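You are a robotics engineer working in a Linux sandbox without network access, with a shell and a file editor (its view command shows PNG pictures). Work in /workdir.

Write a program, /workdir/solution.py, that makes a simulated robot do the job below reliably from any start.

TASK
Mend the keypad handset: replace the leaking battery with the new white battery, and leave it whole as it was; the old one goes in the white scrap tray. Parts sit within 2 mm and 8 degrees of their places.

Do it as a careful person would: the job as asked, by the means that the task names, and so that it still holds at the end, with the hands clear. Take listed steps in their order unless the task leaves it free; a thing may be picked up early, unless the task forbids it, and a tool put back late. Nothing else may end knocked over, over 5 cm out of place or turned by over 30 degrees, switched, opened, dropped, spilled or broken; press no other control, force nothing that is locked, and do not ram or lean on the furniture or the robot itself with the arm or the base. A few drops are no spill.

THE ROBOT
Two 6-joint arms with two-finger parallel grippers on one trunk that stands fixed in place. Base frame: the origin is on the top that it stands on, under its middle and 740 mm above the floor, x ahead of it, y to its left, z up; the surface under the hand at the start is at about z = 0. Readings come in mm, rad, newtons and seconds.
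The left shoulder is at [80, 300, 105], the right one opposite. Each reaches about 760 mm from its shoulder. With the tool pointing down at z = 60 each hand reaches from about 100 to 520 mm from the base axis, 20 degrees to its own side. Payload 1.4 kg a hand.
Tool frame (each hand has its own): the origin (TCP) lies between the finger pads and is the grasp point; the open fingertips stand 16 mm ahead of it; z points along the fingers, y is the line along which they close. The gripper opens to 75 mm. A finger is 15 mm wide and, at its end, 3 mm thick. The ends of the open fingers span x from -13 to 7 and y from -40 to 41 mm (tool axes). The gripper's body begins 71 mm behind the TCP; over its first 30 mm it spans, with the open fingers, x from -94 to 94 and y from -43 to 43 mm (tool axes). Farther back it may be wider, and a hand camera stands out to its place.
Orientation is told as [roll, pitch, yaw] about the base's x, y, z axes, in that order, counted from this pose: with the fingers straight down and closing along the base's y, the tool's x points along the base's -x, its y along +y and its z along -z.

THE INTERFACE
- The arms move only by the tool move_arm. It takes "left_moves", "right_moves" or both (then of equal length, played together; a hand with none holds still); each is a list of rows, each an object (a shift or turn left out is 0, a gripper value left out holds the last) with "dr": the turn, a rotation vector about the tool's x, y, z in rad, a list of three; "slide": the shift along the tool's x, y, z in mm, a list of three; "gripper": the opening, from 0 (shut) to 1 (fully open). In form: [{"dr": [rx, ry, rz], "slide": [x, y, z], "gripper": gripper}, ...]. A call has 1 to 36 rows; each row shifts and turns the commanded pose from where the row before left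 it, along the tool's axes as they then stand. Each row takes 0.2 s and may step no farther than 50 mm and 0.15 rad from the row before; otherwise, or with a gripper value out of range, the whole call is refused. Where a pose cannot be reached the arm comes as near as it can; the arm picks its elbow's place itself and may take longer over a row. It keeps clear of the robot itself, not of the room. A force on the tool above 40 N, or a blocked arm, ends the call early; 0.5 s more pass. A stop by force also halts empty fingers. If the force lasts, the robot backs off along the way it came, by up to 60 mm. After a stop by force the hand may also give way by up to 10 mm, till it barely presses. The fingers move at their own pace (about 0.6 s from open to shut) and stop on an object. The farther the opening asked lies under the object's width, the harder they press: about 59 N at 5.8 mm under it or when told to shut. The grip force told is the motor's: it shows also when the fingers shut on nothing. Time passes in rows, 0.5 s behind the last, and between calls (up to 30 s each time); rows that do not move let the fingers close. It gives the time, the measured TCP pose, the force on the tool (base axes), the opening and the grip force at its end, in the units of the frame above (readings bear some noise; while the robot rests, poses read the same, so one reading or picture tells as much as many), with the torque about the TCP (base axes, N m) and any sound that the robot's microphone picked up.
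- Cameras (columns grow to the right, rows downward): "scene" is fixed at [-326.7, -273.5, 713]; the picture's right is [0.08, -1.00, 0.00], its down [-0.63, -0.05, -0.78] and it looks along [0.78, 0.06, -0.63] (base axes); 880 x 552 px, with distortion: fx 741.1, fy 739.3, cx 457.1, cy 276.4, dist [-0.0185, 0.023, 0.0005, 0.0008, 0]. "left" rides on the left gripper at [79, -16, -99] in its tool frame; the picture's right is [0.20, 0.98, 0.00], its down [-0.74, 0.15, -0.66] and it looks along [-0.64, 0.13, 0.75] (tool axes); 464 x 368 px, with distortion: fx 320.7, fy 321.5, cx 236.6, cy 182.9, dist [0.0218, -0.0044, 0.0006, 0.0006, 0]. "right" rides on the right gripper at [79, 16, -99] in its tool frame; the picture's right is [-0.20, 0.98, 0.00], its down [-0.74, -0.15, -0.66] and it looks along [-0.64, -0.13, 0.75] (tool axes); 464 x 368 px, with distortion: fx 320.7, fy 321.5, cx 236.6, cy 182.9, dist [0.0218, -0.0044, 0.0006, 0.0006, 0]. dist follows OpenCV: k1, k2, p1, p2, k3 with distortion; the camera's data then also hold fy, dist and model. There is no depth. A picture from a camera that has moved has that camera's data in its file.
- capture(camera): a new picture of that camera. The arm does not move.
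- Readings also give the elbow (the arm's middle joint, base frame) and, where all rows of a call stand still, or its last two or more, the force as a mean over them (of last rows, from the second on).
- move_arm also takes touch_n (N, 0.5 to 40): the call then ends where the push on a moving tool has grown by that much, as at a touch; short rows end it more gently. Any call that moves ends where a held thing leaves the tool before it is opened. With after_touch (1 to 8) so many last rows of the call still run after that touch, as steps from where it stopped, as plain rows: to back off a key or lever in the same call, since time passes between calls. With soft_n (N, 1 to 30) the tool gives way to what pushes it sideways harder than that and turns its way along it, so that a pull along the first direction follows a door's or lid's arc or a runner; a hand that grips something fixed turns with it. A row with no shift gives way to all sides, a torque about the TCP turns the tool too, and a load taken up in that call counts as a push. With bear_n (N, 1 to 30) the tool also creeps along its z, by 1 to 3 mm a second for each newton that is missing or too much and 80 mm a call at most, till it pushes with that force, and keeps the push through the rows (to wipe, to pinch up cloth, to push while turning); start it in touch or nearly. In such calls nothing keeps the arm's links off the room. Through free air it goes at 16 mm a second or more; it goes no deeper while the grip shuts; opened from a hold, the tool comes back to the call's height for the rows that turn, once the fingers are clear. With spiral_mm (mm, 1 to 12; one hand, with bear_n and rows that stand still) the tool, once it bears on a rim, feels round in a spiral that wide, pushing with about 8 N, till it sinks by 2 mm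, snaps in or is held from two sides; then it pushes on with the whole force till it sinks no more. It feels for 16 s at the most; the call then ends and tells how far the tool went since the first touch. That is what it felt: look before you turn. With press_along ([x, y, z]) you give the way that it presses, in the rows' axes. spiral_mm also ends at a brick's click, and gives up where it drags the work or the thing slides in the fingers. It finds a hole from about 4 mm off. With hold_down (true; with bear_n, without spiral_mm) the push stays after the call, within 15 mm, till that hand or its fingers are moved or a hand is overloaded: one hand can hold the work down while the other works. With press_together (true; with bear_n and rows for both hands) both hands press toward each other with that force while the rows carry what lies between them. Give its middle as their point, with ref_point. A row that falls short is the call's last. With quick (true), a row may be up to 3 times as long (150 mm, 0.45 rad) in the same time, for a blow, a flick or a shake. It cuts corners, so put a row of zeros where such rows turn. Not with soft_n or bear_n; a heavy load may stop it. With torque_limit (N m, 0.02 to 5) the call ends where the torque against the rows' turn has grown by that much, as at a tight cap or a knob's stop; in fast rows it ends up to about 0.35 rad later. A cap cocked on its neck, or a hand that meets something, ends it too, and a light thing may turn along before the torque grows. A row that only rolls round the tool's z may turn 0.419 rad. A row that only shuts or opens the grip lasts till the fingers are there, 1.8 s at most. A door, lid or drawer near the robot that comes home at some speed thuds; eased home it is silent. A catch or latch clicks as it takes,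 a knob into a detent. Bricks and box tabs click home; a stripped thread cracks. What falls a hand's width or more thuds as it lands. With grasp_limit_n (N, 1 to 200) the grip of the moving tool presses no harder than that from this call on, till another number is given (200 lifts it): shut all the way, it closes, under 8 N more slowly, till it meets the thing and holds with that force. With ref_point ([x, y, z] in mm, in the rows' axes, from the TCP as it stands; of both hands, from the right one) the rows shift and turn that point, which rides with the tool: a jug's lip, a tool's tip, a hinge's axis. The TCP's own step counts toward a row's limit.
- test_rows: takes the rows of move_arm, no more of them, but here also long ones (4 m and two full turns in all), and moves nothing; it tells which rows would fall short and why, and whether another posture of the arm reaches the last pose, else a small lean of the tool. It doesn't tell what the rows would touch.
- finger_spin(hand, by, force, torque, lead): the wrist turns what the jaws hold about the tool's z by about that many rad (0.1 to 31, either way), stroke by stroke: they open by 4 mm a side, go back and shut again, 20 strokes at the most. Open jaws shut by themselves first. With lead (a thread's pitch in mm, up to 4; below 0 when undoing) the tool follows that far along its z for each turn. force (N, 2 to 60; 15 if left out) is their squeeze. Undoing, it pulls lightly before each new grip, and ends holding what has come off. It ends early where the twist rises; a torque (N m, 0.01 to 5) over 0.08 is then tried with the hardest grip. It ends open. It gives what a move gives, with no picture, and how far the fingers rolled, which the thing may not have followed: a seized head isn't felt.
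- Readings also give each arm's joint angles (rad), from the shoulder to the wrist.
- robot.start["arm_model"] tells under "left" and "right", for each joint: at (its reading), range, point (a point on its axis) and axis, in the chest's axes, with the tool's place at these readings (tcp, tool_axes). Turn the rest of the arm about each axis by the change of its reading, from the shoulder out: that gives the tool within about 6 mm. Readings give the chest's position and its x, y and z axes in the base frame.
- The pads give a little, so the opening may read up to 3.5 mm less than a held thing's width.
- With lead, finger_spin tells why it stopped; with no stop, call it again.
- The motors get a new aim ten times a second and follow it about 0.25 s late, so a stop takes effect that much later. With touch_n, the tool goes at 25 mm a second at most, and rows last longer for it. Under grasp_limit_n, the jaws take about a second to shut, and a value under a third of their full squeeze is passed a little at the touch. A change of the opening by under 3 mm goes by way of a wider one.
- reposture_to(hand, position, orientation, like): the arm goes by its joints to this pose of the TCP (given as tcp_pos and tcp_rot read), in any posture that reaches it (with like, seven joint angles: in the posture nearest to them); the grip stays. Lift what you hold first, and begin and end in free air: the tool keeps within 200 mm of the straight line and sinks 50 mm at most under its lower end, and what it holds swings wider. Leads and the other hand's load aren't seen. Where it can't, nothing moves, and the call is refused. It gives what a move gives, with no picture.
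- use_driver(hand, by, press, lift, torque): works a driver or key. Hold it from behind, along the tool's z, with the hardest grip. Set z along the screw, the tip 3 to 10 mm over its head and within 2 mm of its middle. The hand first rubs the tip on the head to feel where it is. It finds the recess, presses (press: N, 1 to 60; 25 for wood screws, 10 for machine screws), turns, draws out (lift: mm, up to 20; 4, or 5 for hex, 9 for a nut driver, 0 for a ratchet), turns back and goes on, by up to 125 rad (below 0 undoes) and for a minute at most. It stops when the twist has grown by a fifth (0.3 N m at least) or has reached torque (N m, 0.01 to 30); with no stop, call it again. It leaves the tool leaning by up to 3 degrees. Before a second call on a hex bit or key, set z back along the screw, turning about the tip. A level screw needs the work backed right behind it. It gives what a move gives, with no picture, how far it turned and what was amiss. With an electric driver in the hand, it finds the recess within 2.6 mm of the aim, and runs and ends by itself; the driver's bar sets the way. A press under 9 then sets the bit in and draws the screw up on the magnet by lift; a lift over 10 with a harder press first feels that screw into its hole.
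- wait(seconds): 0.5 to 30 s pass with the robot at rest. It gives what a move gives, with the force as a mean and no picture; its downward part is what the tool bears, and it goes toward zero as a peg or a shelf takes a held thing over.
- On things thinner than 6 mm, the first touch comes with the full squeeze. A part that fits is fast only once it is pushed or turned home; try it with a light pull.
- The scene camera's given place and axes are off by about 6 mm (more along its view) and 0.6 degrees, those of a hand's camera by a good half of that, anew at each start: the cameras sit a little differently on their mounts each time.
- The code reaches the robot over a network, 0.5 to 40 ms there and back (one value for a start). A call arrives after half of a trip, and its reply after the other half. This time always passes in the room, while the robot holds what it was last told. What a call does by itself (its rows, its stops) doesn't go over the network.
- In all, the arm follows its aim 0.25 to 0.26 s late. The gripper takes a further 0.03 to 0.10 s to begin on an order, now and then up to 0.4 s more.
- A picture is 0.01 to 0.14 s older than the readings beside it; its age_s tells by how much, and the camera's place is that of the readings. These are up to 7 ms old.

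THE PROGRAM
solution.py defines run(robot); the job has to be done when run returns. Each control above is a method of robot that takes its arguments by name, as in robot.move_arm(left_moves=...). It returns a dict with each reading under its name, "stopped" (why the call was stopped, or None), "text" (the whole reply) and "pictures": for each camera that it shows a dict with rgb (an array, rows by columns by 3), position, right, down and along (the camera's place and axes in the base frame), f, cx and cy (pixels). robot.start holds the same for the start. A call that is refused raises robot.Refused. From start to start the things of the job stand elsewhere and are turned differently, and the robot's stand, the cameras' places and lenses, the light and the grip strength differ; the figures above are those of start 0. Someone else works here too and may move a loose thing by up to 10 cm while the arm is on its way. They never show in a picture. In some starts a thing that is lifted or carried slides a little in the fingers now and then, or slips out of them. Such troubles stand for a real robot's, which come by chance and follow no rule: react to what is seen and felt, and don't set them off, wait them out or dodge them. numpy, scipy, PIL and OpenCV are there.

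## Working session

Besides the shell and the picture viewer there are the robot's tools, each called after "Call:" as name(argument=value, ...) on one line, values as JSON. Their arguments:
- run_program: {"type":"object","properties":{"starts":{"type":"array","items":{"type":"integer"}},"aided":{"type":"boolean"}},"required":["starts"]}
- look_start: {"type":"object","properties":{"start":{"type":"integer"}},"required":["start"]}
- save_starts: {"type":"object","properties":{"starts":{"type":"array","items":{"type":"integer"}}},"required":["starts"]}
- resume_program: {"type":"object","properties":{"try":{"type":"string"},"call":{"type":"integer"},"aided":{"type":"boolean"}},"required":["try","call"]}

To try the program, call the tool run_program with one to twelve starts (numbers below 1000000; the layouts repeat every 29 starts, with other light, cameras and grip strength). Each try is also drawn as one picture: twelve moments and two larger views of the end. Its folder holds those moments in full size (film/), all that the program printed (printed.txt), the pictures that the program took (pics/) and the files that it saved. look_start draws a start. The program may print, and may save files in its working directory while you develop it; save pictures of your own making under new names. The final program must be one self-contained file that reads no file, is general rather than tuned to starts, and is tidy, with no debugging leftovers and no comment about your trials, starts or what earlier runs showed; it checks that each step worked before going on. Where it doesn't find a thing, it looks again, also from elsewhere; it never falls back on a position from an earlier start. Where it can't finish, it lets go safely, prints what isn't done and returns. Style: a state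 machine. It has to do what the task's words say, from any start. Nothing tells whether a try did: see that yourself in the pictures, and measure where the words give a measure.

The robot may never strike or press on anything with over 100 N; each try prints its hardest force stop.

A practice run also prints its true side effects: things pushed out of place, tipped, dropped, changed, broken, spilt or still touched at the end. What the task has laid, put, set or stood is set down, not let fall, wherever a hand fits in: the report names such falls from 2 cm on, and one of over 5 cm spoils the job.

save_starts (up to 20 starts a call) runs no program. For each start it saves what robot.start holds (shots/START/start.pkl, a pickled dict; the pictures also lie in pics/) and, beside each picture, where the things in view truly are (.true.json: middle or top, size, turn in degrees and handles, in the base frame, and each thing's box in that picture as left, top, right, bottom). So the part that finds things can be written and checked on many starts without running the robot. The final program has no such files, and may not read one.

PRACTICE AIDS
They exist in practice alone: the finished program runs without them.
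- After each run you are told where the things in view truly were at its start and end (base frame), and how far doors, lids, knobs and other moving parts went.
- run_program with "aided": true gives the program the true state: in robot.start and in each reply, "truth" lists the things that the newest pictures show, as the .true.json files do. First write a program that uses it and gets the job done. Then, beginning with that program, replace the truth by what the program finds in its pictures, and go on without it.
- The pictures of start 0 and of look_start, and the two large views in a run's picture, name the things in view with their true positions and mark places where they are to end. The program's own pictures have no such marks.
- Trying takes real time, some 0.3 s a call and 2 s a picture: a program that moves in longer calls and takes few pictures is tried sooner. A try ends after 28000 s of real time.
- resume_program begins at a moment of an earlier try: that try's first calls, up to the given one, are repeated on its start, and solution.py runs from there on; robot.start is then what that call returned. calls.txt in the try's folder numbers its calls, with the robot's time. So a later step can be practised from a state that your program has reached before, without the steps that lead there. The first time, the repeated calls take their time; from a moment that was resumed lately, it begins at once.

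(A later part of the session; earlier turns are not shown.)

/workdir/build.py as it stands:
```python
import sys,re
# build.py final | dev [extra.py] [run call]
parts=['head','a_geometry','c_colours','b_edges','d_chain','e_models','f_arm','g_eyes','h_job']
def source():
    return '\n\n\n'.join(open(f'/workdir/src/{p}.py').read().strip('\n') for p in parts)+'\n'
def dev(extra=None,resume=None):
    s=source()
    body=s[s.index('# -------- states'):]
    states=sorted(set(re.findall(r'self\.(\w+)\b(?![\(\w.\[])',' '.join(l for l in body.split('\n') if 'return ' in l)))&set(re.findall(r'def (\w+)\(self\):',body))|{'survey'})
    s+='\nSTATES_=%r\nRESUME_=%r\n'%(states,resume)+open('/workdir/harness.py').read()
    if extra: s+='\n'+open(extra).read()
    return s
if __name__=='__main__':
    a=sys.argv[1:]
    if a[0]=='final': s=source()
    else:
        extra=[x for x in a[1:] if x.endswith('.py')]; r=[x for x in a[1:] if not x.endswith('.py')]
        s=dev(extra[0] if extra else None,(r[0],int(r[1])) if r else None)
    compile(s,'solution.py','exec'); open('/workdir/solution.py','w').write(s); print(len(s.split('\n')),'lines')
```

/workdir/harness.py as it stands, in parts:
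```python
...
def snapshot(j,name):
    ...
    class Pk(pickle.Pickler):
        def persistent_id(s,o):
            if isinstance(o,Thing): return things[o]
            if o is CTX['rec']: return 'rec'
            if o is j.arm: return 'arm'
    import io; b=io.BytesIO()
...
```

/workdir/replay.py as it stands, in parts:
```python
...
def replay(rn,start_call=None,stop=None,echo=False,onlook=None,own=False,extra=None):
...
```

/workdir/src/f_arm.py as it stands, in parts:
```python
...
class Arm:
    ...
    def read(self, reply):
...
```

```bash
cd /workdir; cat src/h_job.py src/f_arm.py
```

```text
# ---------------------------------------------------------------- the job

ASIDE, SCRAP, HOME = "set aside", "put in the scrap tray", "fitted"
STEPS = [(COVER, ASIDE), (LID, ASIDE), (OLD_BATTERY, SCRAP), (NEW_BATTERY, HOME), (LID, HOME), (COVER, HOME)]
HOVER, CLEAR = 42.0, 27.0       # heights of the empty fingertips and of a carried part's underside
WORKSPACE = [(330, -160), (330, -280), (430, -220), (240, -220), (400, -90)]        # to look from, in the base's frame
AROUND = [(-10, -100), (-150, -35), (-10, 60), (115, 0), (100, -110), (-150, -120), (-150, 60), (100, 60), (-20, 0)]


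class Job:
    """A state machine: each state is a method that returns the next state."""

    def __init__(self, robot):
        self.arm = Arm(robot)
        self.eyes = Eyes(robot, self.arm)
        self.steps = list(STEPS)
        self.known = {}             # where each thing was last seen
        self.handset = HERE         # it has some play in its nest
        self.inside = [OLD_BATTERY, LID, COVER]
        self.hold = None            # the held part's pose in the hand
        self.grip = None            # the same, as it was when the part last shifted
        self.target = None          # where the held part goes
        self.polarity = 0.0         # which way round a battery lies in the bay
        self.entries = 0            # tries to get the held part in
        self.pickups = 0            # tries at this step

    @property
    def part(self):
        return self.steps[0][0]

    @property
    def aim(self):
        return self.steps[0][1]

    def run(self):
        state = self.survey
        try:
            while state:
                state = state()
        except Trouble as trouble:
            self.give_up(trouble)

    def give_up(self, trouble):
        print("Not done:", trouble)

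    # -------- looking

    def seat(self, part):
        return self.handset @ flat(BAY, 0, part.seat, 0.0 if part.symmetric else self.polarity)

    def offset(self, T=None):
        """The part's pose against its seat."""
        part = self.part
        off = inv(self.seat(part)) @ (self.known[part] if T is None else T)
        return off @ flat(0, 0, 0, np.pi) if part.symmetric and off[0, 0] < 0 else off

    def proud(self):
        """How far the part's highest corner stands above its place."""
        return apply(self.offset(), self.part.corners)[:, 2].max()

    def note_solids(self):
        self.eyes.solids = FENCE_SOLIDS + [(self.handset, *box) for box in HANDSET_BOXES]
        self.eyes.solids += [(raised(self.seat(part), -0.3), *part.box) for part in self.inside]

    def look(self):
        """A new picture. It renews the poses of the hand, of the handset and of a held part."""
        eyes = self.eyes
        self.note_solids()
        view = eyes.look()
        if self.hold is not None:
            self.track(view)
            view.block(apply(eyes.hand @ self.hold, self.part.corners))
        eyes.place(view)
        fit = view.fit(HANDSET, HERE, spread(0.5, 0.02, 0.01, 0.5), eyes.solids, 5)
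        if fit.share > 0.8 and view.placed:
            self.handset = fit.T
        if self.hold is not None:
            self.known[self.part] = eyes.hand @ self.hold
        return view

    def track(self, view):
        """Finds how the part lies between the fingers. Its height there is hard to see, so small changes do not count."""
        hand, marks = self.eyes.hand, self.part.marks
        for sigma, reach in (((1.0, 0.4, 1.0, 0.03, 0.03, 0.015), 8), ((4, 0.5, 3, 0.04, 0.15, 0.02), 26)):
            fit = view.fit(marks, hand @ self.hold, np.array(sigma), reach=reach)
            if fit.share > 0.75:
                break
        else:
            return
        self.hold = inv(hand) @ fit.T
        if abs(self.hold[2, 3] - self.grip[2, 3]) > (0.6 if self.part.snaps else 1.3):
            self.grip = self.hold
        guess = hand @ pose((*self.hold[:2, 3], self.grip[2, 3]), self.hold[:3, :3])
        self.hold = inv(hand) @ view.fit(marks, guess, spread(1, 0.1, 1, 1), start=fit.T).T

    def sight(self, view, thing):
        """Seeks the thing where it was, then in all of the picture."""
        fit = thing in self.known and self.eyes.follow(view, thing, self.known[thing], spread(1.5, 1, 1.5, 2), 10)
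        fit = fit or self.eyes.spot(view, thing)
        if fit:
            self.known[thing] = fit.T
        return bool(fit)

    def seek(self, thing):
        """Looks over the board till it has seen the thing."""
        last = self.known.get(thing, HERE)[:2, 3]
        for x, y in [last] + sorted(AROUND, key=lambda place: np.linalg.norm(place - last)):
            if self.sight(self.hover(x, y, height=70), thing):
                return
        raise Trouble(f"the {thing.name} cannot be found")

    # -------- moving

    def go(self, goal, gap=None):
        self.arm.move(self.eyes.as_read(goal), gap)

    def rise(self, height, gap=None):
        if self.eyes.hand[2, 3] < height - 3:
            self.go(raised(self.eyes.hand, height - self.eyes.hand[2, 3]), gap)

    def hover(self, x, y, yaw=0.0, height=HOVER):
        self.rise(HOVER - 10)
        self.go(flat(x, y, height, yaw), 75)
        return self.look()

    def bring(self, goal):
        """Takes the held part there and looks. Tells whether it is still held."""
        self.go(goal @ inv(self.hold))
        if self.lost():
            return False
        self.view = self.look()
        return True

    def lost(self):
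        if abs(self.arm.gap + 1 - self.part.width) < 3:
            return False
        self.known[self.part] = self.eyes.hand @ self.hold
        self.hold = None
        return True

    def let_go(self):
        self.hold = None
        self.arm.grip(self.part.width + 12)

    def grasp_pose(self):
        part, T = self.part, self.known[self.part]
        if abs(yaw_of(T)) > np.pi / 2:
            T = T @ flat(0, 0, 0, np.pi)
        return T @ flat(0, 0, -min(part.depth, T[2, 3] - 0.3))

    def free_place(self, yaw=0.0):
        """A place near the nest where the part and the open fingers have room on the board."""
        part = self.part
        room = np.ones((int((part.length + 24) / CELL), int((part.width + 44) / CELL)), np.uint8)
        clear = cv2.morphologyEx(self.eyes.clear.astype(np.uint8), cv2.MORPH_CLOSE, np.ones((2, 2)))
        places = RASTER[cv2.erode(clear, room).ravel() > 0]
        if not len(places):
            raise Trouble("there is no free place on the board")
        return flat(*places[np.linalg.norm(places - (BAY, -30), axis=1).argmin()], part.height, yaw)

    def destination(self):
        part, known = self.part, self.known
        if self.aim == HOME:
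            target = self.seat(part)
        elif self.aim == SCRAP:
            target = flat(*known[TRAY][:2, 3], TRAY_FLOOR + part.height, yaw_of(self.hold))
        elif part is LID and RAILS in known:
            target = flat(*known[RAILS][:2, 3], FENCE + part.height, yaw_of(known[RAILS]))
        else:
            target = self.free_place()
        if part.symmetric and (target @ inv(self.hold))[0, 0] < 0:
            target = target @ flat(0, 0, 0, np.pi)
        return target

    # -------- states

    def survey(self):
        arm, eyes = self.arm, self.eyes
        self.note_solids()
        for x, y in WORKSPACE:
            arm.move(pose((x, y, 105), turn((0, -0.15, 0))), 75)
            eyes.rebase(pose((0, 0, arm.pose[2, 3] - 9), arm.pose[:3, :3]))
            if eyes.calibrate() and eyes.find_nest(eyes.look()):
                self.go(pose((-15, 0, 55), turn((0, -0.1, 0))))
                view = eyes.look()
                if eyes.find_nest(view) and eyes.find_squares(view):
                    break
        else:
            raise Trouble("the handset cannot be found")
        self.known = {part: self.seat(part) for part in self.inside}
        for count, (x, y) in enumerate(AROUND):
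            missing = [thing for thing in (NEW_BATTERY, TRAY, RAILS) if thing not in self.known]
            if not missing and count > 3:
                break
            view = self.hover(x, y, height=70)
            for thing in missing if view.placed else ():
                self.sight(view, thing)
        for thing in (NEW_BATTERY, TRAY):
            if thing not in self.known:
                self.seek(thing)
        return self.find

    def find(self):
        self.pickups += 1
        if self.pickups > 8:
            raise Trouble(f"the {self.part.name} could not be {self.aim}")
        for _ in range(4):
            goal = self.grasp_pose()
            view = self.hover(*goal[:2, 3], yaw_of(goal))
            if not self.sight(view, self.part):
                self.seek(self.part)
            elif close(goal, self.grasp_pose(), 10, 20, 25):
                return self.grasp
        return self.find

    def grasp(self):
        part, arm, eyes = self.part, self.arm, self.eyes
        gap = part.width + 14
        for above, tolerance in ((part.depth + 4, (3.0, 3.0, 3.0)), (0.0, (2.2, 1.3, 2.0))):
            for _ in range(4):
                self.go(raised(self.grasp_pose(), above), gap)
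                if not self.sight(self.look(), part) or not close(eyes.hand, self.grasp_pose(), 12, 30, 20):
                    return self.find
                if close(eyes.hand, raised(self.grasp_pose(), above), *tolerance):
                    break
        if part is OLD_BATTERY and part in self.inside:
            self.polarity = np.pi * (self.known[part][0, 0] < 0)
        arm.grip(0, part.squeeze)
        if abs(arm.gap + 1 - part.width) > 3:
            arm.grip(gap)
            return self.find
        fit = self.look().fit(part.marks, self.known[part], np.array([1.5, 2.5, 0.15, 0.02, 0.01, 0.035]), reach=12)
        self.hold = self.grip = inv(eyes.hand) @ fit.T
        self.known[part], self.entries = fit.T, 0
        arm.sounds.clear()
        if part in self.inside:
            self.inside.remove(part)
        return self.unsnap if part.snaps and close(self.offset(), HERE, 3, 2, 5) else self.lift

    def unsnap(self):
        """Turns the handset against its fences so that they hold it down, and pulls the part off."""
        arm = self.arm
        start = arm.pose
        for twist in (0.12, 0.17, -0.17, 0.22):
            arm.sounds.clear()
            arm.shift(yaw=twist, rows=2)
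            for _ in range(10):
                arm.shift((0, 0, 3))
                risen = arm.pose[2, 3] - start[2, 3]
                if risen > 3:
                    break
            if arm.heard("pop") and risen > 3:
                arm.move(raised(start, risen + 5))
                return self.lift
            arm.move(raised(start, -1))
        raise Trouble(f"the {self.part.name} does not come off")

    def carrying(self, T):
        """The pose over T at which the part is clear of all on the board."""
        return raised(T, CLEAR - apply(T, self.part.corners)[:, 2].min())

    def lift(self):
        if not self.bring(raised(self.carrying(self.eyes.hand @ self.hold), 2)):
            return self.find
        return self.carry

    def carry(self):
        for _ in range(4):
            self.target = self.destination()
            if not self.bring(self.carrying(self.target)):
                return self.find
            if self.aim == SCRAP and not self.sight(self.view, TRAY):
                continue
            if close(self.target, self.destination(), 8, 50, 180):
                break
        self.target = self.destination()
        return self.align if self.aim == HOME else self.set_down

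    def set_down(self):
        for above in (5.0, -1.5):
            if not self.bring(raised(self.target, above)):
                return self.find
        self.let_go()
        return self.check

    def align(self):
        part = self.part
        self.entries += 1
        if self.entries > 6:
            raise Trouble(f"the {part.name} does not go in")
        if self.proud() < part.rim + 2:
            self.bring(raised(self.known[part], part.rim + 4 - self.offset()[2, 3]))
        for _ in range(3):
            if not self.bring(raised(self.destination(), part.rim + 3)):
                return self.find
            if close(self.offset(), flat(0, 0, part.rim + 3), 1.3, 2.5, 1.0):
                break
        return self.enter

    def enter(self):
        """Lays the part on its opening, and rubs it round there till it sinks in."""
        part = self.part
        if not self.bring(raised(self.destination(), part.rim - 2.5)):
            return self.find
        for radius in (5.0, 7.0, 7.0, None):
            off = self.offset()
            if self.proud() < part.rim - 0.8 and close(off, HERE, 1.2, 10, 3):
                return self.press
            if radius is None or self.lost():
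                break
            if off[2, 3] > part.rim + 0.7:
                self.arm.shift((0, 0, part.rim - off[2, 3] - 1.5))
            self.arm.rub(-self.eyes.frame[:2, :2] @ self.seat(part)[:2, :2] @ off[:2, 3], -yaw_of(off), radius)
            self.look()
        return self.find if self.hold is None else self.align

    def press(self):
        part, arm = self.part, self.arm
        self.go(raised(self.known[part], -1 - self.offset()[2, 3]) @ inv(self.hold))
        for force in (6, 12, 20, 26) if part.snaps else (5,):
            arm.push((0, 0, -force), rows=3)
            if arm.snapped():
                break
        arm.push((0, 0, -2), rows=2)
        if self.lost():
            return self.find
        self.look()
        if self.proud() > 1.5 or part.snaps and not arm.snapped():
            return self.align
        self.let_go()
        return self.check

    def check(self):
        part = self.part
        self.sight(self.hover(*self.eyes.hand[:2, 3], yaw_of(self.eyes.hand)), part)
        if self.aim == HOME:
            self.inside.append(part)
        self.steps.pop(0)
        self.pickups = 0
        return self.find if self.steps else self.leave

    def leave(self):
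        self.rise(120)


def run(robot):
    Job(robot).run()
# ---------------------------------------------------------------- moving the arm

class Trouble(Exception):
    """The job cannot go on."""


class Arm:
    """Moves the hand, in poses as the motors read them. Each soft joint is aimed ahead by its lag."""

    STIFFNESS = 1000.0 * np.array([80, 170, 85, 10, 10, 10])        # N mm per rad

    def __init__(self, robot):
        self.robot, self.chain = robot, Chain(robot.start)
        self.lag = np.array([[4, 8, 8, 5, 7, 5], [-5, -14, -6, -10, -7, -7]]) / 1000.0      # going up, going down
        self.sounds = []
        self.read(robot.start)
        self.aim = self.q

    def read(self, reply):
        R = Rotation.from_euler("xyz", reply[SIDE + "_tcp_rot"]).as_matrix()
        self.pose = pose(reply[SIDE + "_tcp_pos"], R @ DOWN) @ TIP
        coarse = np.array(reply[SIDE + "_joint angles"])[self.chain.real]
        fine = self.chain.solve(self.pose, coarse)
        self.q = coarse if fine is None else fine
        self.gap, self.force = reply[SIDE + "_finger_gap"], np.array(reply[SIDE + "_wrist_force"])
        self.stopped = reply["stopped"]
        self.sounds += [line for line in reply["text"].splitlines() if line.startswith("heard")]
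        if self.stopped or "out of reach" in reply["text"]:
            self.aim = self.q

    def heard(self, sound):
        return any(sound in line for line in self.sounds)

    def snapped(self):
        """Whether the last that was heard of a catch is that it took."""
        heard = " ".join(self.sounds)
        return heard.rfind("snap") > heard.rfind("pop")

    def send(self, aims, gap=None, **options):
        """Plays a list of joint aims as rows."""
        rows, last = [], self.aim
        for aim in aims:
            before = self.chain.forward(last)[0] @ inv(TIP)
            whole = screw(inv(before) @ self.chain.forward(aim)[0] @ inv(TIP))
            count = 1 + int(max(np.linalg.norm(whole[:3]) / 40, np.linalg.norm(whole[3:]) / 0.13))
            for share in np.arange(1, count + 1) / count:
                after = self.chain.forward(last + (aim - last) * share)[0] @ inv(TIP)
                step, before = screw(inv(before) @ after), after
                rows.append({"slide": step[:3].tolist(), "dr": step[3:].tolist()})
            last = aim
        if gap is not None:
            rows[0]["gripper"] = float(np.clip(gap / 75.0, 0, 1))
        self.aim = last
        for first in range(0, len(rows), 36):
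            self.read(self.robot.move_arm(**{SIDE + "_moves": rows[first:first + 36]}, **options))
            if self.stopped:
                break

    def joints(self, goal, q=None, lean=0.5):
        """Joint angles for a pose. Far out, where the wrist cannot hold it upright, the hand leans."""
        x, y, _ = goal[:3, 3] - self.chain.points[0]
        axis = np.array([y, -x, 0]) / np.hypot(x, y)
        for angle in np.arange(0, lean + 0.01, 0.025):
            found = self.chain.solve(pose(goal[:3, 3], turn(axis * angle) @ goal[:3, :3]), self.q if q is None else q)
            if self.chain.within(found, 0.14):
                return found
        return None

    def move(self, goal, gap=None, pace=20.0):
        """Takes the hand along a straight line through free air."""
        ends = np.array([np.r_[T[:3, 3], Rotation.from_matrix(T[:3, :3]).as_euler("xyz")] for T in (self.pose, goal)])
        way = ends[1] - ends[0]
        count = 1 + int(max(np.linalg.norm(way[:3]) / pace, np.linalg.norm(way[3:]) / 0.1))
        path = [self.q]
        for stop in np.linspace(*ends, count + 1)[1:]:
            path.append(self.joints(pose(stop[:3], Rotation.from_euler("xyz", stop[3:]).as_matrix()), path[-1]))
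            if path[-1] is None:
                raise Trouble("a place is out of the arm's reach")
        steps = np.diff(path, axis=0)
        drive = np.clip(steps / 0.0015, -1, 1)
        aims = path[1:] + self.lag.mean(0) + drive * (self.lag[0] - self.lag[1]) / 2
        if count == 1:
            further = self.aim + 0.6 * steps[0]
            aims[0] = np.where((np.abs(drive[0]) == 1) & ((further - aims[0]) * drive[0] > 0), further, aims[0])
        self.send(aims, gap)
        if not self.stopped:
            for lag, sign in zip(self.lag, (1, -1)):
                moved = (sign * steps[-1] > 0.003) & (sign * (self.q - path[-2]) > 0.003)
                lag += 0.25 * moved * np.clip(self.aim - self.q - lag, -0.005, 0.005)

    def push(self, force, torque=(0, 0, 0), at=None, rows=1):
        """Aims the joints so that the hand, where it is, bears on what it touches with about this load."""
        q = self.q if at is None else self.chain.solve(at, self.q)
        load = self.chain.forward(q)[1].T @ np.r_[force, 1000.0 * np.array(torque)] / self.STIFFNESS
        aim = q + self.lag.mean(0) + load
        self.send(np.linspace(self.aim, aim, rows + 1)[1:])

    def shift(self, way=(0, 0, 0), yaw=0.0, rows=1):
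        """Moves the aim itself, whether or not the hand follows."""
        T = self.chain.forward(self.aim)[0]
        aim = self.chain.solve(pose(T[:3, 3] + way, turn((0, 0, yaw)) @ T[:3, :3]), self.aim)
        if aim is None:
            raise Trouble("a place is out of the arm's reach")
        self.send(np.linspace(self.aim, aim, rows + 1)[1:])

    def grip(self, gap, squeeze=None):
        self.send([self.aim], gap, **({} if squeeze is None else {"grasp_limit_n": squeeze}))

    def rub(self, way, yaw, radius):
        """With the wrist alone, rubs the hand round a point near by, in a widening spiral."""
        wrist = np.linalg.inv(self.chain.forward(self.q)[1][[0, 1, 5], 3:])
        middle = np.r_[self.aim[:3], (self.q + self.lag.mean(0))[3:] + wrist @ (*way, yaw)]
        angles = np.arange(24) * np.pi / 3
        radii = np.linspace(0.3, 1, len(angles)) * radius
        spiral = np.c_[radii * np.cos(angles), radii * np.sin(angles), 0.004 * radii * np.sin(0.6 * angles)]
        self.send([*(middle + np.c_[np.zeros_like(spiral), spiral @ wrist.T]), middle])
```

```bash
cd /workdir; cat src/b_edges.py src/d_chain.py; cat eng.py | head -60; cat tr.sh ins.py; ls runs | tail -12
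```

```text
# ---------------------------------------------------------------- fitting outlines to pictures

STEP, DARK_LINE, LIGHT_LINE, GRID_LINE = range(4)
CELL, CELLS = 2.0, 281                             # the raster on which things are sought
RASTER = CELL * (np.mgrid[:CELLS, :CELLS].reshape(2, -1).T - CELLS // 2)
FAINT = np.array([0.045, 0.035, 0.06, 0.015])      # contrast that counts half, for each kind of mark


class Marks:
    """Sample points on the edges and lines of a thing, in the thing's frame.

    Each has a direction, a kind and the colour found on its left. A point on the rim of a wall
    also has the way down that wall, so that it is used only where the wall does not confuse it.
    """

    FIELDS = ("at", "along", "kind", "colour", "wall", "width")

    def __init__(self, at, along, kind, colour, wall=0.0, width=0.0):
        self.at, self.along = np.asarray(at, float), np.asarray(along, float)
        for name, value in zip(self.FIELDS[2:], (kind, colour, wall, width)):
            setattr(self, name, np.broadcast_to(value, len(self.at)))

    def __add__(self, other):
        return Marks(*(np.concatenate([getattr(self, k), getattr(other, k)]) for k in self.FIELDS))

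    def __getitem__(self, pick):
        return Marks(*(getattr(self, k)[pick] for k in self.FIELDS))

    def moved(self, T):
        return Marks(apply(T, self.at), self.along @ T[:3, :3].T, self.kind, self.colour, self.wall, self.width)


def joined(marks):
    marks = list(marks)
    return sum(marks[1:], marks[0])


def line(a, b, kind, colour, wall=0.0, width=0.0, pitch=2.0, margin=1.0):
    a, b = np.array(a, float), np.array(b, float)
    length = np.linalg.norm(b - a)
    along = (b - a) / length
    s = np.linspace(margin, length - margin, max(1, int((length - 2 * margin) / pitch) + 1))
    return Marks(a + s[:, None] * along, np.tile(along, (len(s), 1)), kind, colour, wall, width)


def outline(x0, x1, y0, y1, z, colour, wall=0.0, corner=1.0, sides="ESWN"):
    """The straight stretches of a rectangle's rim: E is its end at x1, W at x0, N its side at y1."""
    ends = {"E": ((x1, y0), (x1, y1)), "N": ((x1, y1), (x0, y1)),
            "W": ((x0, y1), (x0, y0)), "S": ((x0, y0), (x1, y0))}
    return joined(line((*ends[k][0], z), (*ends[k][1], z), STEP, colour, wall, margin=corner) for k in sides)


def hidden(points, eye, solids):
    """Which points are screened from the eye by one of the solids, each (pose, low corner, high corner)."""
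    out = np.zeros(len(points), bool)
    for T, low, high in solids:
        back = inv(T)
        p, ray = apply(back, points), apply(back, eye) - apply(back, points)
        ray = np.where(np.abs(ray) < 1e-9, 1e-9, ray)
        a, b = (np.array(low) - p) / ray, (np.array(high) - p) / ray
        enter, leave = np.minimum(a, b).max(1), np.maximum(a, b).min(1)
        out |= (leave > np.maximum(enter, 0.002)) & (enter < 1)
    return out


class Fit:
    def __init__(self, T, share, seen):
        self.T, self.share, self.seen = T, share, seen


class View:
    """One picture with its lens and the pose of its camera."""

    def __init__(self, picture):
        self.rgb = picture["rgb"].astype(np.float32)
        self.height, self.width = self.rgb.shape[:2]
        self.f = np.array([picture["f"], picture.get("fy", picture["f"])])
        self.c = np.array([picture["cx"], picture["cy"]])
        self.dist = np.array(picture.get("dist", np.zeros(5)), float)
        u, _, v = np.linalg.svd(np.array([picture["right"], picture["down"], picture["along"]], float).T)
        self.T = pose(picture["position"], u @ v)
        self.blocked = np.zeros((self.height, self.width), np.uint8)
        self.colours = colour_maps(self.rgb)
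        self.placed = False

    def project(self, points):
        X = apply(inv(self.T), points)
        x, y = (X[:, :2] / np.maximum(X[:, 2:], 1.0)).clip(-2, 2).T
        k1, k2, p1, p2, k3 = self.dist
        r2 = x * x + y * y
        k = 1 + r2 * (k1 + r2 * (k2 + r2 * k3))
        return np.c_[x * k + 2 * p1 * x * y + p2 * (r2 + 2 * x * x),
                     y * k + p1 * (r2 + 2 * y * y) + 2 * p2 * x * y] * self.f + self.c

    def on_plane(self, pixels, z):
        K = np.array([[self.f[0], 0, self.c[0]], [0, self.f[1], self.c[1]], [0, 0, 1]])
        n = cv2.undistortPoints(np.asarray(pixels, float).reshape(-1, 1, 2), K, self.dist).reshape(-1, 2)
        rays = np.c_[n, np.ones(len(n))] @ self.T[:3, :3].T
        return self.T[:3, 3] + rays * ((z - self.T[2, 3]) / np.minimum(rays[:, 2], -1e-3))[:, None]

    def shows(self, points, border=3):
        uv = self.project(points)
        inside = ((uv > border) & (uv < np.array([self.width, self.height]) - 1 - border)).all(1)
        inside &= apply(inv(self.T), points)[:, 2] > 10
        column, row = np.rint(uv * inside[:, None]).astype(int).T
        return inside & (self.blocked[row, column] == 0)

    def block(self, points):
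        """Leaves out what lies behind the body with these corners."""
        hull = cv2.convexHull(self.project(points).astype(np.int32))
        cv2.fillConvexPoly(self.blocked, hull, 1)
        cv2.polylines(self.blocked, [hull], True, 1, 5)

    def from_above(self, colours, z):
        """Colour maps as seen on a level plane over the board, and where they are known."""
        points = np.c_[RASTER, np.full(len(RASTER), z)]
        known = self.shows(points) & (np.linalg.norm(points - self.T[:3, 3], axis=1) < 420)
        uv = self.project(points).reshape(CELLS, CELLS, 2)
        return {c: self.sample(self.colours[c], uv) for c in colours}, known.reshape(CELLS, CELLS)

    @staticmethod
    def sample(image, uv):
        uv = uv.astype(np.float32)
        return cv2.remap(image, uv[..., 0], uv[..., 1], cv2.INTER_LINEAR, borderMode=cv2.BORDER_REPLICATE)

    def colour_at(self, colour, points):
        return self.sample(self.colours[colour], self.project(points)[None])[0]

    def frames(self, marks, T):
        """Each mark's pixel, the unit vectors along it and to its outer side, and pixels per millimetre."""
        at, along = apply(T, marks.at), marks.along @ T[:3, :3].T
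        uv = self.project(at)
        tangent = self.project(at + 0.1 * along) - uv
        tangent /= np.linalg.norm(tangent, axis=1, keepdims=True) + 1e-12
        normal = np.c_[-tangent[:, 1], tangent[:, 0]]
        scale = ((self.project(at + 0.1 * np.cross(along, T[:3, 2])) - uv) * normal).sum(1) * 10
        return uv, tangent, normal, np.abs(scale)

    def usable(self, marks, T, solids):
        at = apply(T, marks.at)
        ok = self.shows(at) & ~hidden(at + 0.3 * T[:3, 2], self.T[:3, 3], solids)
        uv, _, normal, _ = self.frames(marks, T)
        wall = ((self.project(at - marks.wall[:, None] * T[:3, 2]) - uv) * normal).sum(1)
        rim = (wall < 0.6) | (wall > 3.5)
        foot = wall < -3.5
        return marks[ok & np.where(marks.wall < 0, foot, rim)]

    def profiles(self, marks, T, reach):
        """How much the picture looks like each mark at offsets across it, in half pixels."""
        uv, tangent, normal, scale = self.frames(marks, T)
        pad = 12
        offsets = np.arange(-2 * reach - pad, 2 * reach + pad + 1) * 0.5
        across = uv[:, None] + offsets[None, :, None] * normal[:, None]
        stretch = np.where(marks.kind == GRID_LINE, 1.5, 0.8)[:, None, None] * tangent[:, None]
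        rgb = np.mean([self.sample(self.rgb, across + k * stretch) for k in (-2, -1, 0, 1, 2)], axis=0)
        rgb = gaussian_filter1d(rgb, 1.0, axis=1)
        count = len(offsets) - 2 * pad
        index = np.arange(count)[None] + pad
        rows = np.arange(len(uv))[:, None]
        step = np.linalg.norm(rgb[rows, index + 1] - rgb[rows, index - 1], axis=2) / 1.7
        level = rgb.max(2)
        gap = np.clip(np.round(marks.width * scale + 3), 4, pad).astype(int)[:, None]
        left, middle, right = level[rows, index - gap], level[rows, index], level[rows, index + gap]
        bump = (left + right) / 2 - middle
        bump = np.where((marks.kind == LIGHT_LINE)[:, None], -bump, bump)
        plain = np.abs(left - right) < 2 * bump + 1
        raw = np.where((marks.kind == STEP)[:, None], step, bump) / (level.mean(1, keepdims=True) + 30)
        gate = np.ones_like(raw)
        for colour in np.unique(marks.colour):
            pick = marks.colour == colour
            gate[pick] = self.sample(self.colours[colour], across[pick])[:, pad - 5:pad - 5 + count]
        gate *= plain | (marks.kind == STEP)[:, None]
        strength = np.maximum(raw, 0)
        return raw, gate * strength / (strength + FAINT[marks.kind][:, None]), normal

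    def gains(self, marks, T, normal):
        """Pixels that each mark moves across itself for each of the six ways the thing can move."""
        uv = self.project(apply(T, marks.at))
        columns = []
        for k, size in enumerate((0.05,) * 3 + (0.0005,) * 3):
            moved = self.project(apply(T @ unscrew(np.eye(6)[k] * size), marks.at))
            columns.append(((moved - uv) * normal).sum(1) / size)
        return np.array(columns).T

    def measure(self, marks, T, reach):
        """The offset in pixels of the best edge near each mark, and how clear it is."""
        raw, score, normal = self.profiles(marks, T, reach)
        offsets = np.arange(-2 * reach, 2 * reach + 1) * 0.5
        peak = np.zeros(raw.shape, bool)
        peak[:, 1:-1] = (raw[:, 1:-1] >= raw[:, :-2]) & (raw[:, 1:-1] > raw[:, 2:])
        best = (peak * score * np.maximum(raw, 0) * np.exp(-0.5 * (offsets / (0.6 * reach)) ** 2)).argmax(1)
        best = best.clip(1, len(offsets) - 2)
        rows = np.arange(len(best))
        a, b, c = raw[rows, best - 1], raw[rows, best], raw[rows, best + 1]
        fine = (0.5 * (a - c) / np.minimum(a - 2 * b + c, -1e-9)).clip(-1, 1)
        return offsets[best] + 0.5 * fine, (peak * score)[rows, best], normal

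    def agreement(self, marks, T, solids):
        """The share of the marks in view that lie on something like them."""
        use = self.usable(marks, T, solids) if len(marks.at) else marks
        if len(use.at) < 20:
            return 0.0
        offset, clear, _ = self.measure(use, T, 2)
        return float(np.mean((np.abs(offset) < 0.8) & (clear > 0.25)))

    def search(self, marks, T, sigma, reach):
        """The pose, within about sigma of T, at which the most marks lie on something like them."""
        _, score, normal = self.profiles(marks, T, reach)
        gains = self.gains(marks, T, normal) * sigma * 2
        rows = np.arange(len(score))[:, None]
        dice = np.random.default_rng(0)
        mean, root = np.zeros(6), np.eye(6)
        for blur in (5.0, 4.0, 3.0, 2.5, 2.0, 1.5, 1.0):
            soft = np.pad(gaussian_filter1d(score, blur, axis=1), ((0, 0), (1, 1)))
            tries = mean + dice.standard_normal((700, 6)) @ root.T
            tries[0] = mean
            index = np.rint(gains @ tries.T + 2 * reach + 1).astype(int).clip(0, soft.shape[1] - 1)
            value = soft[rows, index].mean(0) - 0.002 * (tries ** 2).sum(1)
            elite = tries[np.argsort(-value)[:30]]
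            mean = elite[:8].mean(0)
            root = np.linalg.cholesky((elite - mean).T @ (elite - mean) / len(elite) * 1.3 + 1e-6 * np.eye(6))
        return T @ unscrew(mean * sigma)

    def fit(self, marks, guess, sigma, solids=(), reach=0, start=None):
        """Fits the thing's pose to the picture; sigma tells how far it may be from the guess."""
        T = guess if start is None else start
        use = self.usable(marks, T, solids)
        if len(use.at) < 20:
            return Fit(guess, 0.0, 0)
        if reach:
            T = self.search(use, T, sigma, reach)
        if reach > 10:
            T = self.search(use, T, sigma * 6 / reach, 8)
        share = 0.0
        for span, cut in ((4, 3.0), (3, 1.8), (2, 1.2), (2, 1.0)):
            use = self.usable(marks, T, solids)
            if len(use.at) < 20:
                return Fit(guess, 0.0, 0)
            offset, clear, normal = self.measure(use, T, span)
            gains = self.gains(use, T, normal)
            away = screw(inv(guess) @ T)
            change = np.zeros(6)
            for _ in range(4):
                rest = offset - gains @ change
                weight = 2.0 * clear ** 2 * np.maximum(0, 1 - (rest / cut) ** 2) ** 2
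                change = np.linalg.solve((gains.T * weight) @ gains + np.diag(sigma ** -2.0),
                                         (gains.T * weight) @ offset - away / sigma ** 2)
            T = T @ unscrew(change)
            share = float(np.mean((np.abs(offset - gains @ change) < 0.8) & (clear > 0.25)))
        return Fit(T, share, len(use.at))
# ---------------------------------------------------------------- the arm's joints

SIDE = "right"
DOWN = np.diag([-1.0, 1.0, -1.0])       # tool axes with the fingers straight down
TIP = pose((0, 0, 16), DOWN)            # the hand's frame: between the fingertips, x ahead and z up


class Chain:
    """Kinematics of one arm, from the model that the robot gives at the start."""

    def __init__(self, start):
        model = start["arm_model"][SIDE]
        chest = pose(start["chest position"], np.array(start["chest axes"], float).T)
        real = [k for k, axis in enumerate(model["axis"]) if np.any(axis)]
        axes = np.array(model["axis"], float)[real] @ chest[:3, :3].T
        self.axes = axes / np.linalg.norm(axes, axis=1, keepdims=True)
        self.points = apply(chest, np.array(model["point"], float)[real])
        self.rest = np.array(model["at"], float)[real]
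        self.low, self.high = np.array(model["range"], float)[real].T
        u, _, v = np.linalg.svd(np.array(model["tool_axes"], float).T)
        self.real, self.hand = real, chest @ pose(model["tcp"], u @ v) @ TIP

    def forward(self, q):
        """The hand's pose at these joint angles, and how it moves with each of them."""
        T, frames = np.eye(4), []
        for axis, point, angle in zip(self.axes, self.points, q - self.rest):
            frames.append((T[:3, :3] @ axis, apply(T, point)))
            R = turn(axis * angle)
            T = T @ pose(point - R @ point, R)
        T = T @ self.hand
        return T, np.array([np.r_[np.cross(axis, T[:3, 3] - point), axis] for axis, point in frames]).T

    def solve(self, goal, q):
        """The joint angles near q that bring the hand to the goal, or None."""
        q = np.array(q, float)
        for _ in range(25):
            T, J = self.forward(q)
            miss = np.r_[goal[:3, 3] - T[:3, 3], rotvec(goal @ inv(T))]
            if np.abs(miss[:3]).max() < 1e-3 and np.abs(miss[3:]).max() < 1e-6:
                return q
            step = np.linalg.lstsq(J, miss, rcond=None)[0]
            q += step * min(1.0, 0.4 / np.abs(step).max())
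        return None

    def within(self, q, margin):
        return q is not None and bool(np.all((q > self.low + margin) & (q < self.high - margin)))
for _f in ('head','a_geometry','c_colours','b_edges','d_chain','e_models','f_arm','g_eyes'): exec(open(f'/workdir/src/{_f}.py').read())
import pickle,time
from dev import load, save
from lib import R2rpy
def draw(v,sets,s=3,crop=None,gamma=0.75):
    im=cv2.resize((255*(v.rgb/255)**gamma).astype(np.uint8),None,fx=s,fy=s,interpolation=cv2.INTER_CUBIC)
    for marks,T,solids in sets:
        u=v.usable(marks,T,solids)
        if not len(u.at): continue
        off,cl,_=v.measure(u,T,2)
        for p,o,c in zip(v.project(apply(T,u.at)),off,cl):
            cv2.circle(im,tuple(np.round((p+.5)*s-.5).astype(int)),1,(0,255,255) if abs(o)<.8 and c>.25 else (255,0,255),-1)
    if crop: im=im[crop[1]*s:crop[3]*s,crop[0]*s:crop[2]*s]
    return im
def fmt(T): return '(%.2f %.2f %.2f | %.1f %.1f %.1f)'%(*T[:3,3],*np.degrees(Rotation.from_matrix(T[:3,:3]).as_euler('xyz')))
#!/bin/bash
# tr.sh run from-regex n-lines [nomove]
awk -v p="$2" '$0~p{f=1} f' runs/$1/trace.txt | { if [ -n "$4" ]; then grep -v "move miss"; else cat; fi; } | grep -v "None stops so far" | head -$3 | sed 's/ hold (\([^)]*\))/ h(\1)/' | cut -c1-190
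import sys,re
for rn in sys.argv[1:]:
    on=False
    for l in open(f'runs/{rn}/trace.txt'):
        if l.startswith('=='):
            on='fitted' in l and any(k in l for k in ('fit_in','check','press','align','enter'))
            if on and 'align' in l: print('\n'+rn[4:],l.split()[2][1:],end=': ')
            elif on: print(l.split()[1][:2],end=' ')
        elif on:
            if 'err' in l:
                v=[float(x) for x in re.findall(r'-?\d+\.\d+',l.split('err')[1])]; print('[%.1f %.1f %.1f]'%tuple(v[:3]) if max(map(abs,v[3:]))<.8 else '[%.1f %.1f %.1f|%.1f %.1f %.1f]'%tuple(v),end=' ')
            elif 'heard' in l: print(l.split('heard:')[1].strip().upper(),end=' ')
            elif l.strip().startswith('push'): print('P'+l.split('((')[1].split(')')[0].split('-')[-1],end=' ')
            elif l.strip().startswith('rub'): print('RUB',end=' ')
            elif 'sight' in l: print('=>',l[l.index('('):].strip()[:52],end='')
print()
015_start26
015_start34
015_start4
016_start2
017_start2
017_start7
018_start2
019_start10
019_start2
019_start5
019_start7
020_start2
```

```bash
cd /workdir; python - <<'E'
s=open('harness.py').read()
s=s.replace("            if o is CTX['rec']: return 'rec'\n","            if isinstance(o,type) and o in (Drift,Fit): return o.__name__\n            if o is CTX['rec']: return 'rec'\n")
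open('harness.py','w').write(s)
E
python - <<'E'
from replay import replay
G=replay('019_start7',None,12,echo=True)
E
```

```text
== survey [green cover set aside] call 0 t=0.0
    move miss [ 0.66 -0.35  0.07] [0.17 0.11 0.14] F [4.1 1.2 0.3] gap 75.0
    move miss [0.09 0.25 0.95] [ 0.02 -0.13  0.1 ] F [-2.4 -0.8 -0.4] gap 75.0
    move miss [-118.88   65.99    0.33] [-0.05 -0.13 -0.23] F [3.1 0.8 0.4] gap 75.0
  look#7 hand (-127.13 -34.75 70.80 | -0.3 -0.4 -0.1) d2.0
    sight new battery True (-139.96 -80.08 12.75 | 0.0 -0.0 0.1) 0.72/58 0.72/58 0.72/58 1.00/58 1.00/58 1.00/58 1.00/58 1.00/58
    sight scrap tray False None 0.42/101 0.41/100 0.41/100
    sight empty rails False None 0.47/49 0.45/49 0.49/49 1.00/35 1.00/35 1.00/35 0.15/68 0.19/68
    move miss [274.78  32.71   0.51] [ 1.39 -4.16  0.16] F [-7.7 -1.4 -2.6] gap 75.0
  look#9 hand (119.64 4.34 69.18 | 2.1 -3.3 0.3) d5.4?
    sight scrap tray True (149.84 -0.05 19.22 | 0.0 2.0 0.0) 0.97/172 0.97/172 0.73/171 0.42/198 0.42/198 0.41/198
    sight empty rails False None 0.08/50 0.06/50 0.06/48 0.00/0 0.00/0 0.00/0 0.73/37 0.76/37
    move miss [  19.07 -170.94    0.04] [-0.36 -0.53 -0.31] F [3.9 0.9 1.3] gap 75.0
  look#11 hand (7.59 -102.67 71.39 | 0.8 0.3 -0.1) d9.1
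    sight empty rails False None 0.19/68 0.21/68 0.21/68 0.10/41 0.10/42 0.10/42 0.22/65 0.20/65
    move miss [-101.95   64.5     0.11] [-0.37 -0.19 -0.31] F [-4.2 -2.4 -1.6] gap 75.0
calls 12 pics 6 real 22 t 30.4 states 1 finds 0
```

```bash
cd /workdir; python build.py dev
```

```text
1331 lines
```

Call:
run_program(starts=[5,7])

```text
start 5: the program ran to its end; ended at 224 s after 218 calls; force stops 0; side effects: kp body is still touched; kp seal is still touched; picture: runs/021_start5/film.png
truly, at the start (base frame, mm): new white battery middle [220.0, -240.0, 19.0], turned 0.0 degrees; green battery cover middle [375.0, -160.0, 23.0], turned 0.0 degrees; scrap top [510.0, -160.0, 13.0], turned 0.0 degrees; battery change leaflet middle [383.0, 165.0, 133.0], turned 4.0 degrees; red work board middle [360.0, -180.0, 8.0], turned 0.0 degrees; keypad handset middle [360.0, -160.0, 19.0], turned 0.0 degrees; white scrap tray middle [510.0, -160.0, 19.0], turned 0.0 degrees; yellow polishing cloth middle [789.0, 108.0, 16.0]
truly, at the end (base frame, mm): yellow sealing lid middle [375.0, -160.0, 26.0], turned 0.0 degrees; green battery cover middle [374.0, -240.0, 15.0], turned 0.0 degrees; leaking battery middle [511.0, -159.0, 16.0], turned 0.0 degrees; scrap top [510.0, -160.0, 13.0], turned 0.0 degrees; keypad handset middle [360.0, -160.0, 19.0], turned 0.0 degrees; red work board middle [360.0, -180.0, 8.0], turned 0.0 degrees; white scrap tray middle [510.0, -160.0, 19.0], turned 0.0 degrees; battery change leaflet middle [383.0, 165.0, 133.0], turned 4.0 degrees; yellow polishing cloth middle [789.0, 108.0, 16.0]
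Not done: the yellow lid does not go in
calls 218 pics 82 real 414 t 224.3 states 52 finds 5

start 7: the program ran to its end; ended at 269 s after 253 calls; force stops 0; side effects: none; picture: runs/021_start7/film.png
truly, at the start (base frame, mm): new white battery middle [220.0, -240.0, 19.0], turned 0.0 degrees; green battery cover middle [375.0, -160.0, 23.0], turned 0.0 degrees; scrap top [510.0, -160.0, 13.0], turned 0.0 degrees; red work board middle [360.0, -180.0, 8.0], turned 0.0 degrees; keypad handset middle [360.0, -160.0, 19.0], turned 0.0 degrees; battery change leaflet middle [411.0, 123.0, 133.0], turned -6.0 degrees; white scrap tray middle [510.0, -160.0, 19.0], turned 0.0 degrees; yellow polishing cloth middle [789.0, 108.0, 16.0]
truly, at the end (base frame, mm): green battery cover middle [375.0, -160.0, 23.0], turned 0.0 degrees; leaking battery middle [514.0, -160.0, 16.0], turned 0.0 degrees; scrap top [510.0, -160.0, 13.0], turned 0.0 degrees; keypad handset middle [360.0, -160.0, 19.0], turned 0.0 degrees; red work board middle [360.0, -180.0, 8.0], turned 0.0 degrees; battery change leaflet middle [411.0, 123.0, 133.0], turned -6.0 degrees; white scrap tray middle [510.0, -160.0, 19.0], turned 0.0 degrees; yellow polishing cloth middle [789.0, 108.0, 16.0]
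calls 253 pics 100 real 492 t 268.7 states 63 finds 6
```

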